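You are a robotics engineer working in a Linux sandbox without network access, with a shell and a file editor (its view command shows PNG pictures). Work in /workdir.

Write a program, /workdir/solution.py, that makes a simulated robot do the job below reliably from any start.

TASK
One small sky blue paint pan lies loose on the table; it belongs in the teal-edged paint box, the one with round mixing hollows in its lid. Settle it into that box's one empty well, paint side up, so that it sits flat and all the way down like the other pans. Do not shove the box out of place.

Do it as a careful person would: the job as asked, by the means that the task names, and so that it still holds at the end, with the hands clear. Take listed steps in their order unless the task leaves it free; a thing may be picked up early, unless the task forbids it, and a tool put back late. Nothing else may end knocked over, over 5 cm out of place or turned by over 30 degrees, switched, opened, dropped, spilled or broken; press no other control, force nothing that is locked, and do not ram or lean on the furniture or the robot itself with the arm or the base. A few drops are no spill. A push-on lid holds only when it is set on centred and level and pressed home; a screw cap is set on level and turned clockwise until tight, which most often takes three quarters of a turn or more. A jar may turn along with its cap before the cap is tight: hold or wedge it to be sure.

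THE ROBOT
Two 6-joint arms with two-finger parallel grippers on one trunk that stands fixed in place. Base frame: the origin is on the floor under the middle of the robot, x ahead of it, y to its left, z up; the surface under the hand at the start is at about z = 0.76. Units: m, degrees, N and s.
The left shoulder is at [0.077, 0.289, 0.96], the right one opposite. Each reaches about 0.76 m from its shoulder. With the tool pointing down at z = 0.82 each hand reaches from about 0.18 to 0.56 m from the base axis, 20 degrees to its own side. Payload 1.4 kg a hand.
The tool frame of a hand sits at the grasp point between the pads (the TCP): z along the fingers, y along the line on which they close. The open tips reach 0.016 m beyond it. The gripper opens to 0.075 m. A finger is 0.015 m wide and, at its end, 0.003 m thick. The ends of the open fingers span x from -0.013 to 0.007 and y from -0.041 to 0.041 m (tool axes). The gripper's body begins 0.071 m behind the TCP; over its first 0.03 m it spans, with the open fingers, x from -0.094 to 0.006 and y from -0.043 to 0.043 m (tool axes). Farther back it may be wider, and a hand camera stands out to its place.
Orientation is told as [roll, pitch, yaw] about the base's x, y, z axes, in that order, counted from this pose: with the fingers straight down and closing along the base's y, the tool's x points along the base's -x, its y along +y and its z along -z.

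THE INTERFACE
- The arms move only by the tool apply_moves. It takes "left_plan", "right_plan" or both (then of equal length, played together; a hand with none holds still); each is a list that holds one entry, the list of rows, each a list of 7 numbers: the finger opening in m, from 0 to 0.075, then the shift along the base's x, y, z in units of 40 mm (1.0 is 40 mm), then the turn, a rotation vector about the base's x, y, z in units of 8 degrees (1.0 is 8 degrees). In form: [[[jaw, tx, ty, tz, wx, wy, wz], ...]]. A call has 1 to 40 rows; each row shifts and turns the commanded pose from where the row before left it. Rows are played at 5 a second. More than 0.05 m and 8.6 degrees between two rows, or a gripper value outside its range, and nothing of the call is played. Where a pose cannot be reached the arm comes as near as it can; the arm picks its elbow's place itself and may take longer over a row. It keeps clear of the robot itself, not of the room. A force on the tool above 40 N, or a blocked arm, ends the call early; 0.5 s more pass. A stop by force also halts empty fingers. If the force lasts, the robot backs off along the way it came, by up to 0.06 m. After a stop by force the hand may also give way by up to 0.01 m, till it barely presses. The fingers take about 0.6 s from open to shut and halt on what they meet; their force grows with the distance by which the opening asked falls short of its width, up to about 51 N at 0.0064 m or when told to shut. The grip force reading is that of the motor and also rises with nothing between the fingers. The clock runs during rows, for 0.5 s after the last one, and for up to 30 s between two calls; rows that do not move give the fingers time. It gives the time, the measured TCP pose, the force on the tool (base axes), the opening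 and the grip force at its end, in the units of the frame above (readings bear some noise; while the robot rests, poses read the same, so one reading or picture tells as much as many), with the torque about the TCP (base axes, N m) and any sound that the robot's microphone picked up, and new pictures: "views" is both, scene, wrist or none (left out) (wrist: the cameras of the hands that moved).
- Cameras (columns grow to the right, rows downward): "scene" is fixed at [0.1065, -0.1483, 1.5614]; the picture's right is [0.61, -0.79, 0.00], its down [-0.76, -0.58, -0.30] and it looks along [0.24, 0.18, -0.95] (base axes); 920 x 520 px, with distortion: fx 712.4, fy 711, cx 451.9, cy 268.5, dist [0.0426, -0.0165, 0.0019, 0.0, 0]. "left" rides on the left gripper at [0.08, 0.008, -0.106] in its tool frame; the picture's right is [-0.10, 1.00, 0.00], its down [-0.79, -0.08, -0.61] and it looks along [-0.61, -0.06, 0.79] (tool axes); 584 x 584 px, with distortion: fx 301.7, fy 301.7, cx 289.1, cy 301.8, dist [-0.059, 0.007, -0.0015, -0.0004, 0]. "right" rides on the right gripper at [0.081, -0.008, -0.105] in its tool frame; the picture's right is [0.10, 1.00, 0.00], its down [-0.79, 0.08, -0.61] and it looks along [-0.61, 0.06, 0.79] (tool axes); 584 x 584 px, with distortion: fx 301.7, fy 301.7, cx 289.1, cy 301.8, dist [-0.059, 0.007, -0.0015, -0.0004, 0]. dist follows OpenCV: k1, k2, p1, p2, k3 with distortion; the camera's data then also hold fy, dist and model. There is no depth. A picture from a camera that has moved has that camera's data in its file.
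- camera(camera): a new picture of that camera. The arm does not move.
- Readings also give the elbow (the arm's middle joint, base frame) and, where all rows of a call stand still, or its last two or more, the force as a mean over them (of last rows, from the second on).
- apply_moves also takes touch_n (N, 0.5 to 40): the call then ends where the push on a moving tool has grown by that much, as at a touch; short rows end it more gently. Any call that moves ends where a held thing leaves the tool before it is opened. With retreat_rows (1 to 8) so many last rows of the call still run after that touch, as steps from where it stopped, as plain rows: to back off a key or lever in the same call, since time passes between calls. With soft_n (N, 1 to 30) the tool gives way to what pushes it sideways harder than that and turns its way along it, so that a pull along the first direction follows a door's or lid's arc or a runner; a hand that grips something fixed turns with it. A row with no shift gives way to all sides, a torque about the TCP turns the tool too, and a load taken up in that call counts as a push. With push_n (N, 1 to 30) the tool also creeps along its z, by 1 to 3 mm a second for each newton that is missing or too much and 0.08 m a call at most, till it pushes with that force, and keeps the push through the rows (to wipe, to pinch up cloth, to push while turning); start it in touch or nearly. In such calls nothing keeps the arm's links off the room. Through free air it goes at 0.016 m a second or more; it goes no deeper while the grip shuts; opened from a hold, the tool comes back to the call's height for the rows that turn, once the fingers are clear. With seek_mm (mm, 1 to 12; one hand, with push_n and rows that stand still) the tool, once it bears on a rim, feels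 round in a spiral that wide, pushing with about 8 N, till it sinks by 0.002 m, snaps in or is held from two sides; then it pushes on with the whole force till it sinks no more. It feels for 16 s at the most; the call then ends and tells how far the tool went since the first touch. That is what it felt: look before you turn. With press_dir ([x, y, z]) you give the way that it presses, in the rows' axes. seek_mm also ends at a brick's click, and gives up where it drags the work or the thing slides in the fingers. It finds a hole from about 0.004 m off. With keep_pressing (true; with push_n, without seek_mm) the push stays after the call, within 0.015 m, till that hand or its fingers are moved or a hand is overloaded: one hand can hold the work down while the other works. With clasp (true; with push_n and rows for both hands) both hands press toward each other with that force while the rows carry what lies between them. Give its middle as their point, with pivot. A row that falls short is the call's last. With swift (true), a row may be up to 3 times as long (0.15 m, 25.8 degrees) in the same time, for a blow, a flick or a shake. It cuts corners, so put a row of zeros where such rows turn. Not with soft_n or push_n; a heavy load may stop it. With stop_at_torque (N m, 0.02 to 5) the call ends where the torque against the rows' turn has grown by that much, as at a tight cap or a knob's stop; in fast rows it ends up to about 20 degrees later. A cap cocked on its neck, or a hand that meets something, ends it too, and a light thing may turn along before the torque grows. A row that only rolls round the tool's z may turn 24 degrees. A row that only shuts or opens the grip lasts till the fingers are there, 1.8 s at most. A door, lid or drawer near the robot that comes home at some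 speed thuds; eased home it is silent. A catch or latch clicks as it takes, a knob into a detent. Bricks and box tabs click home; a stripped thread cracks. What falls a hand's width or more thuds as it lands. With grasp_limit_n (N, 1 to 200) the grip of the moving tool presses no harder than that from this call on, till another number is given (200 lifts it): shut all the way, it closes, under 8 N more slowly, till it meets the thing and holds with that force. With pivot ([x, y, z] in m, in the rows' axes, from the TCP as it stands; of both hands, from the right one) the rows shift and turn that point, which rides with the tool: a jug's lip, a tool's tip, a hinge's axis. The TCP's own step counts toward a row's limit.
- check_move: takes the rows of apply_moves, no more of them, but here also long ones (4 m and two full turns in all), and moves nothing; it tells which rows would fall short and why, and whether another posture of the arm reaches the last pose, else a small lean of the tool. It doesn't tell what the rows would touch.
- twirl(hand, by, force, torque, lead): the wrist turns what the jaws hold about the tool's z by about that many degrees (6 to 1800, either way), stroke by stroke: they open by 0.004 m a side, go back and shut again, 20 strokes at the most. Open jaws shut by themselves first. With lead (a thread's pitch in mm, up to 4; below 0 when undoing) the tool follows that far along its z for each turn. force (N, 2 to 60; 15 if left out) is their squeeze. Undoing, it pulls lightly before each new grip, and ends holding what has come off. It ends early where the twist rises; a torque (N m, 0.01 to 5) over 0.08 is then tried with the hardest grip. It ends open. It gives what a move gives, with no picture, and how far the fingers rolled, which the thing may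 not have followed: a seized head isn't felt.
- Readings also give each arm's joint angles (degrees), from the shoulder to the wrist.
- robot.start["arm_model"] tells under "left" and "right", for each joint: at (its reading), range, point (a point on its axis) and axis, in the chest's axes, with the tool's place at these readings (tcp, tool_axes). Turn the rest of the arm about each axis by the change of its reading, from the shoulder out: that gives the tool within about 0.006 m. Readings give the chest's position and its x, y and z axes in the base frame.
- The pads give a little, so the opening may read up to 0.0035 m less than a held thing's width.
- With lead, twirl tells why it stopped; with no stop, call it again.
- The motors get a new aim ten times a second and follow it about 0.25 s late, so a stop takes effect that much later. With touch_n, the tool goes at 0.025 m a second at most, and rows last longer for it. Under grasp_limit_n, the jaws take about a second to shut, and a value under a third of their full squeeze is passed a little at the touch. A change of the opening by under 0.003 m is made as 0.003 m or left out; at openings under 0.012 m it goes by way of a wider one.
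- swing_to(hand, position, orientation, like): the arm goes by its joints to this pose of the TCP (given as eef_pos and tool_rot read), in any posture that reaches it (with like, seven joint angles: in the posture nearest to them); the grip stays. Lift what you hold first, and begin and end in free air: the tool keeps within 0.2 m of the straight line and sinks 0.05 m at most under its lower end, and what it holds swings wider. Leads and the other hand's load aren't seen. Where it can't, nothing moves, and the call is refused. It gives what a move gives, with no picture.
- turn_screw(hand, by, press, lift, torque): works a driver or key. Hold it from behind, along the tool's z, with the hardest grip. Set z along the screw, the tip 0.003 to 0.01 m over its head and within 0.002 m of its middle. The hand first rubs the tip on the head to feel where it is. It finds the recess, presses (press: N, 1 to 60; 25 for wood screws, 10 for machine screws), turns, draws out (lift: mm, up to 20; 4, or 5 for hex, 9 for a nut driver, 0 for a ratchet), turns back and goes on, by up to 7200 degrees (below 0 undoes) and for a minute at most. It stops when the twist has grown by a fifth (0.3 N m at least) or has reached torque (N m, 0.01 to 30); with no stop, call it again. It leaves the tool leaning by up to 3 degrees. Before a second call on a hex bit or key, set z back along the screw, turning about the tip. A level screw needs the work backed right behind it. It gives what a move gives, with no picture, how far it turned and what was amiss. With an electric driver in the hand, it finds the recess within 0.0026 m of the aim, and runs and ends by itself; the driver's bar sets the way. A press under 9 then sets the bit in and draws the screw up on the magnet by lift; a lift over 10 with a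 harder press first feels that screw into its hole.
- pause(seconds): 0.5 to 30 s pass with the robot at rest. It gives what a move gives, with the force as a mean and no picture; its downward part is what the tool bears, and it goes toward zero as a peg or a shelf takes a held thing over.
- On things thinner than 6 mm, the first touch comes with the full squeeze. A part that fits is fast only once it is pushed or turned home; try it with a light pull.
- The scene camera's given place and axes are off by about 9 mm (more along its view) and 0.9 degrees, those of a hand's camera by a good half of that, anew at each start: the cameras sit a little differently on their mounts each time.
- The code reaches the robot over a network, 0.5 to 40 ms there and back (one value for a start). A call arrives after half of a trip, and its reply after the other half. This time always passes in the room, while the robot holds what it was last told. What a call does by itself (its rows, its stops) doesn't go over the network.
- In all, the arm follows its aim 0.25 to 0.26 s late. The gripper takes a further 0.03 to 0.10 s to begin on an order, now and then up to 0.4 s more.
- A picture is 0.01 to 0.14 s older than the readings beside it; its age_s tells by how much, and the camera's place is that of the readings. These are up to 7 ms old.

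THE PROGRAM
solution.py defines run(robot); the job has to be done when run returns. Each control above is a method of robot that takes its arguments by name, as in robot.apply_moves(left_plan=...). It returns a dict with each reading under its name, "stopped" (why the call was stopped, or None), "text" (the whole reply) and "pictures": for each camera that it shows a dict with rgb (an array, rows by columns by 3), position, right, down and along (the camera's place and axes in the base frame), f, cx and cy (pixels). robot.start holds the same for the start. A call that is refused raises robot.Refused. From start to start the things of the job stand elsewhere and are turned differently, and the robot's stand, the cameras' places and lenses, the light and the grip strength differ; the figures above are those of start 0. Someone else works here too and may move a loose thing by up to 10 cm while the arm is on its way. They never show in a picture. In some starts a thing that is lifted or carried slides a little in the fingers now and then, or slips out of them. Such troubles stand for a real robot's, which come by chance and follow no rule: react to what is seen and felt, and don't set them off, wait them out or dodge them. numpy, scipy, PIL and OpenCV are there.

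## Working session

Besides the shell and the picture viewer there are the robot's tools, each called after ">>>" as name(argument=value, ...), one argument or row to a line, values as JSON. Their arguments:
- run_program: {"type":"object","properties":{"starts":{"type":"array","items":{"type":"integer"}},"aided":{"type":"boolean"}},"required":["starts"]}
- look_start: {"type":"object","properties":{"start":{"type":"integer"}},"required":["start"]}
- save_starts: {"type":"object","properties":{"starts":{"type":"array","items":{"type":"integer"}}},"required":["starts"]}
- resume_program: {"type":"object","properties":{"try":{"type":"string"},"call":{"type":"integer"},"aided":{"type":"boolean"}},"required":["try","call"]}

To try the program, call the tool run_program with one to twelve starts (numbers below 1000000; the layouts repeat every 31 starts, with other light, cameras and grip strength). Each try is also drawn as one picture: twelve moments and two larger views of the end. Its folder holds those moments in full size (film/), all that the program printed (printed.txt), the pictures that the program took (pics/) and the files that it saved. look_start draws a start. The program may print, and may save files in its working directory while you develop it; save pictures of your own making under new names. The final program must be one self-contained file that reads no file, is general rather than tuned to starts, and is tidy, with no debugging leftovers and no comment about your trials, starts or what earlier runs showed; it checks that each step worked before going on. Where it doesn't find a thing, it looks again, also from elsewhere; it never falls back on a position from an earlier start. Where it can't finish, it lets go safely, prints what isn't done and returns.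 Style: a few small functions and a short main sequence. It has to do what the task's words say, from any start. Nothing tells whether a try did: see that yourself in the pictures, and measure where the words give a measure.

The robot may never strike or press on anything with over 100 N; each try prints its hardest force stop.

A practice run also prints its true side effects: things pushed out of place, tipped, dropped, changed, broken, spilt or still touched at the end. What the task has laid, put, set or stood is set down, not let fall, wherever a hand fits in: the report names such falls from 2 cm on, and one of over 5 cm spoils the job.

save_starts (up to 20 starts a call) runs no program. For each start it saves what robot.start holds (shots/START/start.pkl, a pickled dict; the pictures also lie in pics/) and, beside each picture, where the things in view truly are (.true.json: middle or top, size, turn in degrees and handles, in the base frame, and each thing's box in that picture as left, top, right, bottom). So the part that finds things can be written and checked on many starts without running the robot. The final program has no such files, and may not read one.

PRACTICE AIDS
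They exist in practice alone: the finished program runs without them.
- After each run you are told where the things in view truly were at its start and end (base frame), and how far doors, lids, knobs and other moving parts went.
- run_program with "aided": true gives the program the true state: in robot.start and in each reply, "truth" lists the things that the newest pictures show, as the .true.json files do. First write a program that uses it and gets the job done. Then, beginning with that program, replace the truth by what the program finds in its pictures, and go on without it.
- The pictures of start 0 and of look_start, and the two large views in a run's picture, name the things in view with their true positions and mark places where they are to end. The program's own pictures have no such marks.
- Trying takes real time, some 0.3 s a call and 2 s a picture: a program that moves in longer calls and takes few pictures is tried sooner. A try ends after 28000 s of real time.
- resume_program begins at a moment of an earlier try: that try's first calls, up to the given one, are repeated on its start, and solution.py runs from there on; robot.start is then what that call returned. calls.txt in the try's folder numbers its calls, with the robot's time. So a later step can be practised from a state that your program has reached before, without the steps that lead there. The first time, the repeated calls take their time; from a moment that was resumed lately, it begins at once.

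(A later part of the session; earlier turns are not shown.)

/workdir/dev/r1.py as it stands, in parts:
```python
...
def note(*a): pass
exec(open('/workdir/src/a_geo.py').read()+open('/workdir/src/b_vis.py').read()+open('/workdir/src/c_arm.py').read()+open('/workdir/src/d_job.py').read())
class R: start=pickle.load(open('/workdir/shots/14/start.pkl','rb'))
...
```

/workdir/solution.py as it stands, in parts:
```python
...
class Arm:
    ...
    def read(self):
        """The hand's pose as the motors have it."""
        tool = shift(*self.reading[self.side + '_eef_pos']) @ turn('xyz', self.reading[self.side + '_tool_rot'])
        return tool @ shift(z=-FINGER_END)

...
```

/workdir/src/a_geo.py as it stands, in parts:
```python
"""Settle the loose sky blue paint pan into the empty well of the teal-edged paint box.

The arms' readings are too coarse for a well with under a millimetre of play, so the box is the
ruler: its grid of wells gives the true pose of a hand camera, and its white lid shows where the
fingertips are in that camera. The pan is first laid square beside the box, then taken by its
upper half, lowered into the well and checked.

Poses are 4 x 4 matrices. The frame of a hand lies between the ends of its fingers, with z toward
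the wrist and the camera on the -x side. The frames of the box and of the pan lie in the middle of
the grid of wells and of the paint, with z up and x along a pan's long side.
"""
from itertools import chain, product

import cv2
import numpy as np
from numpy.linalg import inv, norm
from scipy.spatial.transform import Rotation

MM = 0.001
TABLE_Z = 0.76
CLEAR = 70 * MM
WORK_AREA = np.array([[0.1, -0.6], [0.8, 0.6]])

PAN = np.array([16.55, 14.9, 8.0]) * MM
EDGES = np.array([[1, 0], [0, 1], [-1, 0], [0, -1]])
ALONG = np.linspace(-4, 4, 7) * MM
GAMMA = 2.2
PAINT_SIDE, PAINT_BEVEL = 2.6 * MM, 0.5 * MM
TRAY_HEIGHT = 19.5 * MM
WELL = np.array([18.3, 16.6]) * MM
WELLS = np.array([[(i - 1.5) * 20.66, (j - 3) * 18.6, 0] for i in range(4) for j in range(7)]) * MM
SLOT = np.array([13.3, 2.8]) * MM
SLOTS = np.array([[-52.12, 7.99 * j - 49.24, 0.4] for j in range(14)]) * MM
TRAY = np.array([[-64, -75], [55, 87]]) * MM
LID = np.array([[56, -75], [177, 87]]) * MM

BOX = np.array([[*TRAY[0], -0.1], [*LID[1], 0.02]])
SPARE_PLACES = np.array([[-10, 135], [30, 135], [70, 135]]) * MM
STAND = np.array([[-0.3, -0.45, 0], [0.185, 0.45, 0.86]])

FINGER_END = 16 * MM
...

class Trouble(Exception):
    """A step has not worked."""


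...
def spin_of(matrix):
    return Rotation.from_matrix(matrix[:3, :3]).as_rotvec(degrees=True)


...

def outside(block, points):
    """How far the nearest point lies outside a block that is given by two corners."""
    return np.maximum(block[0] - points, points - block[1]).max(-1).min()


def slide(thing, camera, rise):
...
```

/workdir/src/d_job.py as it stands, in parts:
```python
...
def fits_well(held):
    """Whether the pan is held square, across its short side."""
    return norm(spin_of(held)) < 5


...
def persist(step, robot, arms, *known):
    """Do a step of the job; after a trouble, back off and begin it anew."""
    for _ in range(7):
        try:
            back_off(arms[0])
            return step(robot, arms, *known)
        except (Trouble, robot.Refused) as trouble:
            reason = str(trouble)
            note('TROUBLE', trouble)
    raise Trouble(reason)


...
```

```bash
cd /workdir && cat > /tmp/q.py <<'E'
import pickle, numpy as np
L = pickle.load(open('runs/020_start104/log.pkl','rb'))
for i in list(range(40,48))+list(range(57,67))+list(range(76,86)):
    r=L[i]
    print(i, r['time'], r['right_eef_pos'], r['right_tool_rot'], r['right_ft_force'], r['right_grip_width'], r['right_grip_force'], r['right_joint angles'])
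print(L[46]['text']); print(L[65]['text'])
E
python3 /tmp/q.py
```

```text
40 65.8 [0.3464, 0.0742, 0.8253] [-1.7, -2.4, 87.3] [-1.2, -0.1, 2.7] 0.0251 0.1 [55.5, 58.5, 0.0, 52.2, 66.3, 90.2, -31.8]
41 70.1 [0.3422, 0.0747, 0.806] [-1.2, -1.6, 87.9] [-0.5, -2.1, -0.7] 0.0251 0.1 [55.9, 60.2, 0.0, 53.5, 64.3, 90.2, -32.0]
42 76.0 [0.3435, 0.0758, 0.7808] [-1.5, -1.9, 88.1] [-2.3, -2.5, -0.3] 0.0251 0.0 [55.9, 61.8, 0.0, 56.2, 59.5, 90.3, -32.2]
43 79.6 [0.3449, 0.0762, 0.7813] [-1.8, -2.1, 88.0] [2.0, 2.8, 1.1] 0.0251 0.0 [55.9, 61.8, 0.0, 56.1, 59.4, 90.4, -32.1]
44 83.5 [0.3422, 0.0741, 0.7826] [-1.3, -1.5, 87.8] [-1.2, -1.9, 0.2] 0.0251 0.0 [55.9, 61.7, 0.0, 56.1, 60.2, 90.3, -31.8]
45 86.8 [0.3427, 0.0748, 0.785] [-1.1, -1.6, 87.9] [-6.0, -8.6, 0.0] 0.0251 0.0 [55.8, 61.8, 0.0, 55.4, 60.8, 90.1, -32.1]
46 89.2 [0.3445, 0.0767, 0.7884] [-1.6, -1.9, 88.0] [0.5, 0.8, 0.7] 0.0 32.6 [55.9, 61.6, 0.0, 54.9, 61.0, 90.3, -32.1]
47 90.5 [0.3447, 0.0763, 0.7876] [-1.6, -2.0, 87.9] [2.5, 3.6, 0.7] 0.0251 0.0 [55.8, 61.6, 0.0, 55.1, 60.8, 90.3, -32.1]
57 107.1 [0.347, 0.075, 0.8249] [-1.8, -2.2, 87.2] [-0.6, -1.2, 0.6] 0.024 0.1 [55.5, 59.2, 0.0, 51.1, 66.9, 90.4, -31.7]
58 110.9 [0.3436, 0.0743, 0.8078] [-1.6, -1.8, 87.7] [-0.7, -2.2, -0.4] 0.024 0.1 [55.8, 59.8, 0.0, 53.9, 64.0, 90.4, -31.9]
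59 116.9 [0.3441, 0.0757, 0.7822] [-1.6, -2.0, 87.7] [-1.3, -1.4, 0.2] 0.024 0.0 [55.8, 61.8, 0.0, 56.0, 59.7, 90.3, -31.8]
60 120.4 [0.3449, 0.076, 0.781] [-1.5, -2.1, 87.9] [-2.1, -2.7, -1.2] 0.024 0.0 [55.8, 61.9, 0.0, 56.0, 59.5, 90.2, -32.1]
61 124.3 [0.3446, 0.0771, 0.7873] [-1.4, -2.0, 87.6] [0.5, 0.2, 0.9] 0.024 0.1 [55.8, 61.9, 0.0, 54.5, 61.2, 90.2, -31.8]
62 127.6 [0.3449, 0.0765, 0.7873] [-1.5, -2.1, 87.7] [-6.8, -10.2, 0.6] 0.024 0.0 [55.8, 61.6, 0.0, 55.1, 60.7, 90.2, -31.9]
63 131.0 [0.3428, 0.0743, 0.7818] [-1.3, -1.6, 87.9] [2.1, 2.1, -0.8] 0.024 0.0 [55.9, 61.8, 0.0, 56.1, 60.0, 90.3, -32.0]
64 134.3 [0.3445, 0.0776, 0.7891] [-1.5, -2.2, 87.8] [-1.8, -0.7, 0.3] 0.024 0.0 [55.9, 61.5, 0.0, 54.8, 60.9, 90.1, -31.9]
65 136.4 [0.3443, 0.0778, 0.7892] [-1.6, -2.2, 87.9] [-0.6, -0.6, 0.5] 0.0004 0.2 [55.9, 61.5, 0.0, 54.8, 60.9, 90.2, -31.9]
66 137.7 [0.3442, 0.0779, 0.7892] [-1.6, -2.2, 87.9] [0.9, -0.4, -0.2] 0.0253 0.0 [56.0, 61.5, 0.0, 54.8, 60.9, 90.2, -31.9]
76 154.2 [0.3481, 0.0735, 0.8254] [-2.0, -2.5, 87.7] [-1.2, -2.0, 0.6] 0.0244 0.0 [55.3, 58.3, 0.0, 52.7, 65.9, 90.3, -32.3]
77 158.2 [0.3446, 0.0745, 0.807] [-1.6, -2.2, 87.5] [-0.2, 1.2, 0.3] 0.0244 0.0 [55.6, 59.6, 0.0, 54.4, 63.3, 90.2, -31.8]
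78 164.2 [0.3435, 0.0754, 0.7802] [-1.6, -2.1, 87.7] [-0.2, 0.6, 0.1] 0.0244 0.0 [55.9, 61.5, 0.0, 56.9, 58.9, 90.2, -31.8]
79 167.7 [0.3442, 0.0771, 0.7802] [-1.7, -2.5, 87.6] [-1.1, -1.5, 0.8] 0.0244 0.1 [55.9, 61.6, 0.0, 56.8, 58.6, 90.2, -31.7]
80 171.6 [0.3428, 0.0744, 0.7815] [-1.4, -1.8, 87.4] [-4.1, -5.5, -0.9] 0.0244 0.1 [55.9, 61.6, 0.0, 56.4, 59.7, 90.3, -31.6]
81 174.9 [0.3437, 0.0764, 0.7824] [-1.3, -1.9, 87.6] [1.2, 1.7, -0.1] 0.0244 0.1 [55.9, 62.1, 0.0, 55.3, 60.3, 90.1, -31.7]
82 178.2 [0.344, 0.0766, 0.7829] [-1.4, -1.9, 87.6] [2.1, 4.0, 0.5] 0.0244 0.1 [55.9, 62.1, 0.0, 55.2, 60.4, 90.2, -31.7]
83 181.6 [0.3428, 0.0742, 0.7819] [-1.1, -1.4, 87.6] [-2.9, -4.2, -1.9] 0.0244 0.1 [55.8, 62.1, 0.0, 55.6, 60.6, 90.2, -31.8]
84 183.3 [0.3428, 0.0745, 0.7821] [-1.2, -1.5, 87.6] [2.8, 4.8, 0.6] 0.0147 17.1 [55.8, 62.0, 0.0, 55.5, 60.5, 90.2, -31.8]
85 184.8 [0.3416, 0.0713, 0.8072] [-0.8, -0.9, 87.6] [-1.3, -2.2, -1.8] 0.0147 16.8 [55.7, 60.2, 0.0, 53.3, 65.3, 90.2, -31.8]
time: 89.2
left_eef_pos: [0.2697, 0.3294, 0.9642]
left_tool_rot: [-1.7, 0.4, -2.7]
left_ft_force: [-1.1, -0.2, -1.9]
left_mean force: [-1.01, -0.16, -1.38]
left_torque: [0.01, 0.0, -0.02]
left_grip_width: 0.0251
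left_grip_force: 0.0
left_joint angles: [-7.2, -2.9, 0.0, 111.1, 72.5, 88.4, -9.9]
left_elbow: [0.067, 0.3011, 1.2241]
right_eef_pos: [0.3445, 0.0767, 0.7884]
right_tool_rot: [-1.6, -1.9, 88.0]
right_ft_force: [0.5, 0.8, 0.7]
right_mean force: [-0.48, -0.44, 0.17]
right_torque: [0.01, -0.03, 0.02]
right_grip_width: 0.0
right_grip_force: 32.6
right_joint angles: [55.9, 61.6, 0.0, 54.9, 61.0, 90.3, -32.1]
right_elbow: [0.2008, -0.0909, 1.0862]
right joints allow a turn about the tool's z of: [150.0, -80.0]
chest position: [0.0, -0.0, 0.9598]
chest axes: [[1.0, 0.0, 0.0], [0.0, 1.0, 0.0], [0.0, 0.0, 1.0]]
time: 136.4
left_eef_pos: [0.2706, 0.3295, 0.9649]
left_tool_rot: [-1.7, 0.2, -2.6]
left_ft_force: [-0.9, -0.9, 0.4]
left_mean force: [-0.32, 0.05, -0.54]
left_torque: [0.03, -0.02, -0.04]
left_grip_width: 0.0251
left_grip_force: 0.1
left_joint angles: [-7.3, -2.9, 0.0, 110.9, 72.5, 88.4, -9.9]
left_elbow: [0.067, 0.3011, 1.2241]
right_eef_pos: [0.3443, 0.0778, 0.7892]
right_tool_rot: [-1.6, -2.2, 87.9]
right_ft_force: [-0.6, -0.6, 0.5]
right_mean force: [-0.27, -0.63, 0.68]
right_torque: [0.04, 0.02, 0.0]
right_grip_width: 0.0004
right_grip_force: 0.2
right_joint angles: [55.9, 61.5, 0.0, 54.8, 60.9, 90.2, -31.9]
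right_elbow: [0.2011, -0.0909, 1.086]
right joints allow a turn about the tool's z of: [150.0, -80.0]
chest position: [0.0, -0.0, 0.9598]
chest axes: [[1.0, 0.0, 0.0], [0.0, 1.0, 0.0], [0.0, 0.0, 1.0]]
```

```bash
cd /workdir && for d in runs/01[2-9]* runs/020*; do [ -f $d/notes.txt ] && echo "$d $(wc -l < $d/calls.txt) $(grep TROUBLE $d/notes.txt | sed 's/.*TROUBLE//' | tr '\n' ';')"; done
```

```text
runs/012_start22 287  the pan no longer sits square in the fingers over the box; the pan no longer sits square in the fingers over the box; the pan no longer sits square in the fingers over the box;
runs/012_start6 119 
runs/013_start0 216  the pan does not go into the well; the pan does not go into the well; the pan does not go into the well; the pan does not go into the well;
runs/013_start1 86  the fingertips could not be made out; the fingertips could not be made out; the fingertips could not be made out; the fingertips could not be made out;
runs/013_start12 215  the pan does not go into the well; the pan does not go into the well; the pan does not go into the well; the pan does not go into the well;
runs/013_start14 28  the pan is out of reach; the pan is out of reach; the pan is out of reach; the pan is out of reach;
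runs/013_start2 13 
runs/013_start24 111  the fingertips could not be made out;
runs/013_start3 145  the pan does not go into the well;
runs/013_start4 80  the right arm was stopped: stopped in row 16 (right hand): the held thing left the tool; the commanded pose is now the measured one;
runs/013_start5 93  the fingertips could not be made out; the fingertips could not be made out; the fingertips could not be made out; the fingertips could not be made out;
runs/013_start9 102  the pan is not where it was seen;
runs/014_start0 62 
runs/014_start1 110  the pan is not where it was seen; the left arm was stopped: stopped in row 14 (left hand): the held thing left the tool; the commanded pose is now the measured one;
runs/014_start12 63 
runs/014_start14 99 
runs/014_start15 66 
runs/014_start19 63 
runs/014_start2 72 
runs/014_start21 67 
runs/014_start5 93 
runs/014_start7 106 
runs/015_start10 231  the loose pan was not found; the loose pan was not found; the loose pan was not found; the loose pan was not found; the loose pan was not found; the loose pan was not found; the loose pan was not found;
runs/015_start12 87 
runs/015_start17 144  the pan is not where it was seen; the pan is not where it was seen; the pan is not where it was seen; the pan is not where it was seen; the pan is not where it was seen; the pan is not where it was seen; the pan is not where it was seen;
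runs/015_start20 91 
runs/015_start22 110  the pan is not where it was seen; the pan is not where it was seen; the pan is not where it was seen; the pan is not where it was seen; the pan is not where it was seen; the pan is not where it was seen; the pan is not where it was seen;
runs/015_start28 90 
runs/015_start6 418  the pan is not where it was seen; the hand does not come to rest over the pan; the hand does not come to rest over the pan; the hand does not come to rest over the pan; the hand does not come to rest over the pan; the hand does not come to rest over the pan; the hand does not come to rest over the pan;
runs/015_start8 180  the pan is not where it was seen; the fingers have not come down beside the pan; the fingers have not come down beside the pan; the pan is not where it was seen;
runs/016_start10 105 
runs/016_start17 105 
runs/016_start20 106 
runs/016_start22 141  the right arm was stopped: stopped in row 7 (right hand): the held thing left the tool; the commanded pose is now the measured one;
runs/016_start28 123  the pan is not where it was seen;
runs/016_start6 112 
runs/016_start8 112 
runs/017_start0 5 
runs/018_start0 10 
runs/019_start0 6 
runs/020_start102 90 
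runs/020_start104 165  the pan is not where it was seen; the fingers have missed the pan; the fingers have missed the pan; the pan does not go into the well;
runs/020_start106 131  the pan is not where it was seen;
runs/020_start107 92 
runs/020_start109 100 
runs/020_start111 94 
runs/020_start116 99 
runs/020_start118 98  the pan is not where it was seen;
runs/020_start119 97 
runs/020_start122 93 
```

```bash
cd /workdir && cp -r src src_bak3 && python3 - <<'E'
import re
a = open('src/a_geo.py').read()
head_end = a.index('class Trouble')
head = '''"""Settle the loose sky blue paint pan into the empty well of the teal-edged paint box.

The arms' readings are too coarse for a well with under a millimetre of play, so the box is the
ruler: its grid of wells gives the true pose of a hand camera, and its white lid shows where the
fingertips are in that camera. The pan is taken by its upper half, dipped into the well, let go,
and then checked by sight and by touch. If the grip that it allows where it lies will not do for
the well, it is first laid square beside the box and taken anew.

Poses are 4 x 4 matrices. The frame of a hand lies between the ends of its fingers, with z toward
the wrist and the camera on the -x side. The frames of the box and of the pan lie in the middle of
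the grid of wells and of the paint, with z up and x along a pan's long side.
"""
from itertools import chain, product

import cv2
import numpy as np
from numpy.linalg import LinAlgError, inv, norm
from scipy.spatial.transform import Rotation

MM = 0.001

# The room, in the base frame. Areas and blocks are given by two corners.
TABLE_Z = 0.76
CLEAR = 70 * MM  # height over the table at which the fingertips travel
WORK_AREA = np.array([[0.1, -0.6], [0.8, 0.6]])
STAND = np.array([[-0.3, -0.45, 0], [0.185, 0.45, 0.86]])

# The pan, in its own frame.
PAN = np.array([16.55, 14.9, 8.0]) * MM
PAINT_SIDE, PAINT_BEVEL = 2.6 * MM, 0.5 * MM  # how far down the paint shows on a near and on a far side
EDGES = np.array([[1, 0], [0, 1], [-1, 0], [0, -1]])
ALONG = np.linspace(-4, 4, 7) * MM  # where each edge is probed
GAMMA = 2.2

# The box, in its own frame.
TRAY_HEIGHT = 19.5 * MM
WELL = np.array([18.3, 16.6]) * MM
WELLS = np.array([[(i - 1.5) * 20.66, (j - 3) * 18.6, 0] for i in range(4) for j in range(7)]) * MM
SLOT = np.array([13.3, 2.8]) * MM
SLOTS = np.array([[-52.12, 7.99 * j - 49.24, 0.4] for j in range(14)]) * MM
TRAY = np.array([[-64, -75], [55, 87]]) * MM
LID = np.array([[56, -75], [177, 87]]) * MM
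BOX = np.array([[*TRAY[0], -0.1], [*LID[1], 0.02]])
SPARE_PLACES = np.array([[-10, 135], [30, 135], [70, 135]]) * MM

# A hand, in its own frame, and its arm.
FINGER_END = 16 * MM  # beyond the TCP
HULL = np.array([[x, y, 18] for x in (-7, 14) for y in (-19, -12, 12, 19)]
                + [[x, y, 87] for x in (-6, 94) for y in (-43, 43)] + [[-95, 0, 105]]) * MM
TIP_CORNER = np.array([-5.5, 1.7, 1.4]) * MM  # the point of a shut finger that the camera sees as its end
SIGHT_SLANT = 32  # degrees between the fingers and the camera's line of sight to their ends
JOINTS = [0, 1, 3, 4, 5, 6]  # those of the seven readings that belong to a moving joint
STICTION = np.radians([0.3, 0.8, -0.55, 0.55, 0.35, 0.35])  # the shiver that frees each joint


'''
a = head + a[head_end:]
a = a.replace('\n\n\n\ndef outside', '\n\n\ndef outside')
open('src/a_geo.py','w').write(a)

d = open('src/d_job.py').read()
d = d.replace('''    """Whether the pan is held square, across its short side."""
    return norm(spin_of(held)) < 5
''','''    """Whether the pan is held square, across its short side, and stands out below the fingertips."""
    return norm(spin_of(held)) < 5 and PAN[2] - held[2, 3] > 2.3 * MM
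''')
d = d.replace("except (Trouble, robot.Refused) as trouble:", "except (Trouble, robot.Refused, cv2.error, LinAlgError) as trouble:")
open('src/d_job.py','w').write(d)
E
cat > dev/final.py <<'E'
import re
parts = [open(f'/workdir/src/{n}.py').read().strip('\n') for n in ('a_geo','b_vis','c_arm','d_job')]
text = '\n\n\n'.join(parts) + '\n'
text = ''.join(l for l in text.splitlines(True) if not re.match(r'\s*(note|keep)\(', l))
compile(text, 'solution.py', 'exec')
open('/workdir/solution.py','w').write(text)
print(len(text.splitlines()), 'lines; longest', max(map(len, text.splitlines())))
E
python3 dev/final.py; python3 -m pyflakes solution.py; python3 -m pycodestyle --max-line-length=120 solution.py 2>&1 | head; grep -nE 'note|keep\(|truth|open\(|pickle' solution.py
python3 - <<'E'
import ast,re
t=open('/workdir/solution.py').read()
tree=ast.parse(t)
names=[n.name for n in ast.walk(tree) if isinstance(n,(ast.FunctionDef,ast.ClassDef))]+[x.id for n in tree.body if isinstance(n,ast.Assign) for x in ast.walk(n.targets[0]) if isinstance(x,ast.Name)]
print([n for n in names if len(re.findall(r'\b'+n+r'\b',t))<2])
for f in ast.walk(tree):
    if isinstance(f,ast.FunctionDef):
        st={x.id for x in ast.walk(f) if isinstance(x,ast.Name) and isinstance(x.ctx,ast.Store)}|{a.arg for a in f.args.args}
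        ld={x.id for x in ast.walk(f) if isinstance(x,ast.Name) and isinstance(x.ctx,ast.Load)}
        if st-ld-{'_'}: print(f.name, st-ld-{'_'})
E
```

```text
879 lines; longest 119
python3.13: No module named pycodestyle
['run']
clear_hands {'robot'}
python3.13: No module named pyflakes
```

```bash
cd /workdir && python3 - <<'E'
import json,glob,numpy as np
# clearance of the spare places from the other things, over the saved layouts
for s in range(31):
    fs=glob.glob(f'shots/{s}/pics/*scene.true.json')
    if not fs: print(s,'none'); continue
    T=json.load(open(fs[0]))
    if s==0: print(json.dumps(T)[:1800])
E
```

```text
{"time_s": 0.0, "things": [{"name": "used sky blue paint pan", "centre": [0.366, -0.015, 0.764], "size": [0.015, 0.017, 0.008], "yaw": -172.0, "tilt": 0, "foot_top_z": [0.76, 0.768], "box": [490, 238, 508, 255]}, {"name": "sky blue well of the used paint box", "top": [0.346, -0.099, 0.771], "size": [0.017, 0.018], "yaw": -90.0}, {"name": "used sepia paint pan", "centre": [0.325, -0.155, 0.775], "size": [0.015, 0.017, 0.008], "yaw": -90.0, "tilt": 0, "foot_top_z": [0.771, 0.779], "box": [569, 333, 588, 352]}, {"name": "used slate paint pan", "centre": [0.325, -0.173, 0.775], "size": [0.015, 0.017, 0.008], "yaw": -90.0, "tilt": 0, "foot_top_z": [0.771, 0.779], "box": [583, 343, 595, 359]}, {"name": "used olive paint pan", "centre": [0.325, -0.136, 0.775], "size": [0.015, 0.017, 0.008], "yaw": -90.0, "tilt": 0, "foot_top_z": [0.771, 0.779], "box": [555, 323, 574, 342]}, {"name": "used black paint pan", "centre": [0.325, -0.192, 0.775], "size": [0.015, 0.017, 0.008], "yaw": -90.0, "tilt": 0, "foot_top_z": [0.771, 0.779]}, {"name": "used mint green paint pan", "centre": [0.346, -0.155, 0.775], "size": [0.015, 0.017, 0.008], "yaw": -90.0, "tilt":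 0, "foot_top_z": [0.771, 0.779], "box": [579, 318, 598, 337]}, {"name": "used cobalt paint pan", "centre": [0.346, -0.173, 0.775], "size": [0.015, 0.017, 0.008], "yaw": -90.0, "tilt": 0, "foot_top_z": [0.771, 0.779], "box": [594, 329, 604, 341]}, {"name": "used umber paint pan", "centre": [0.325, -0.118, 0.775], "size": [0.015, 0.017, 0.008], "yaw": -90.0, "tilt": 0, "foot_top_z": [0.771, 0.779], "box": [542, 313, 560, 332]}, {"name": "used turquoise paint pan", "centre": [0.346, -0.136, 0.775], "size": [0.015, 0.017, 0.008], "yaw": -90.0, "tilt": 0, "foot_top_z": [0.771, 0.779], "box": [566, 308, 585, 327]}, {"name": "used deep gree
```

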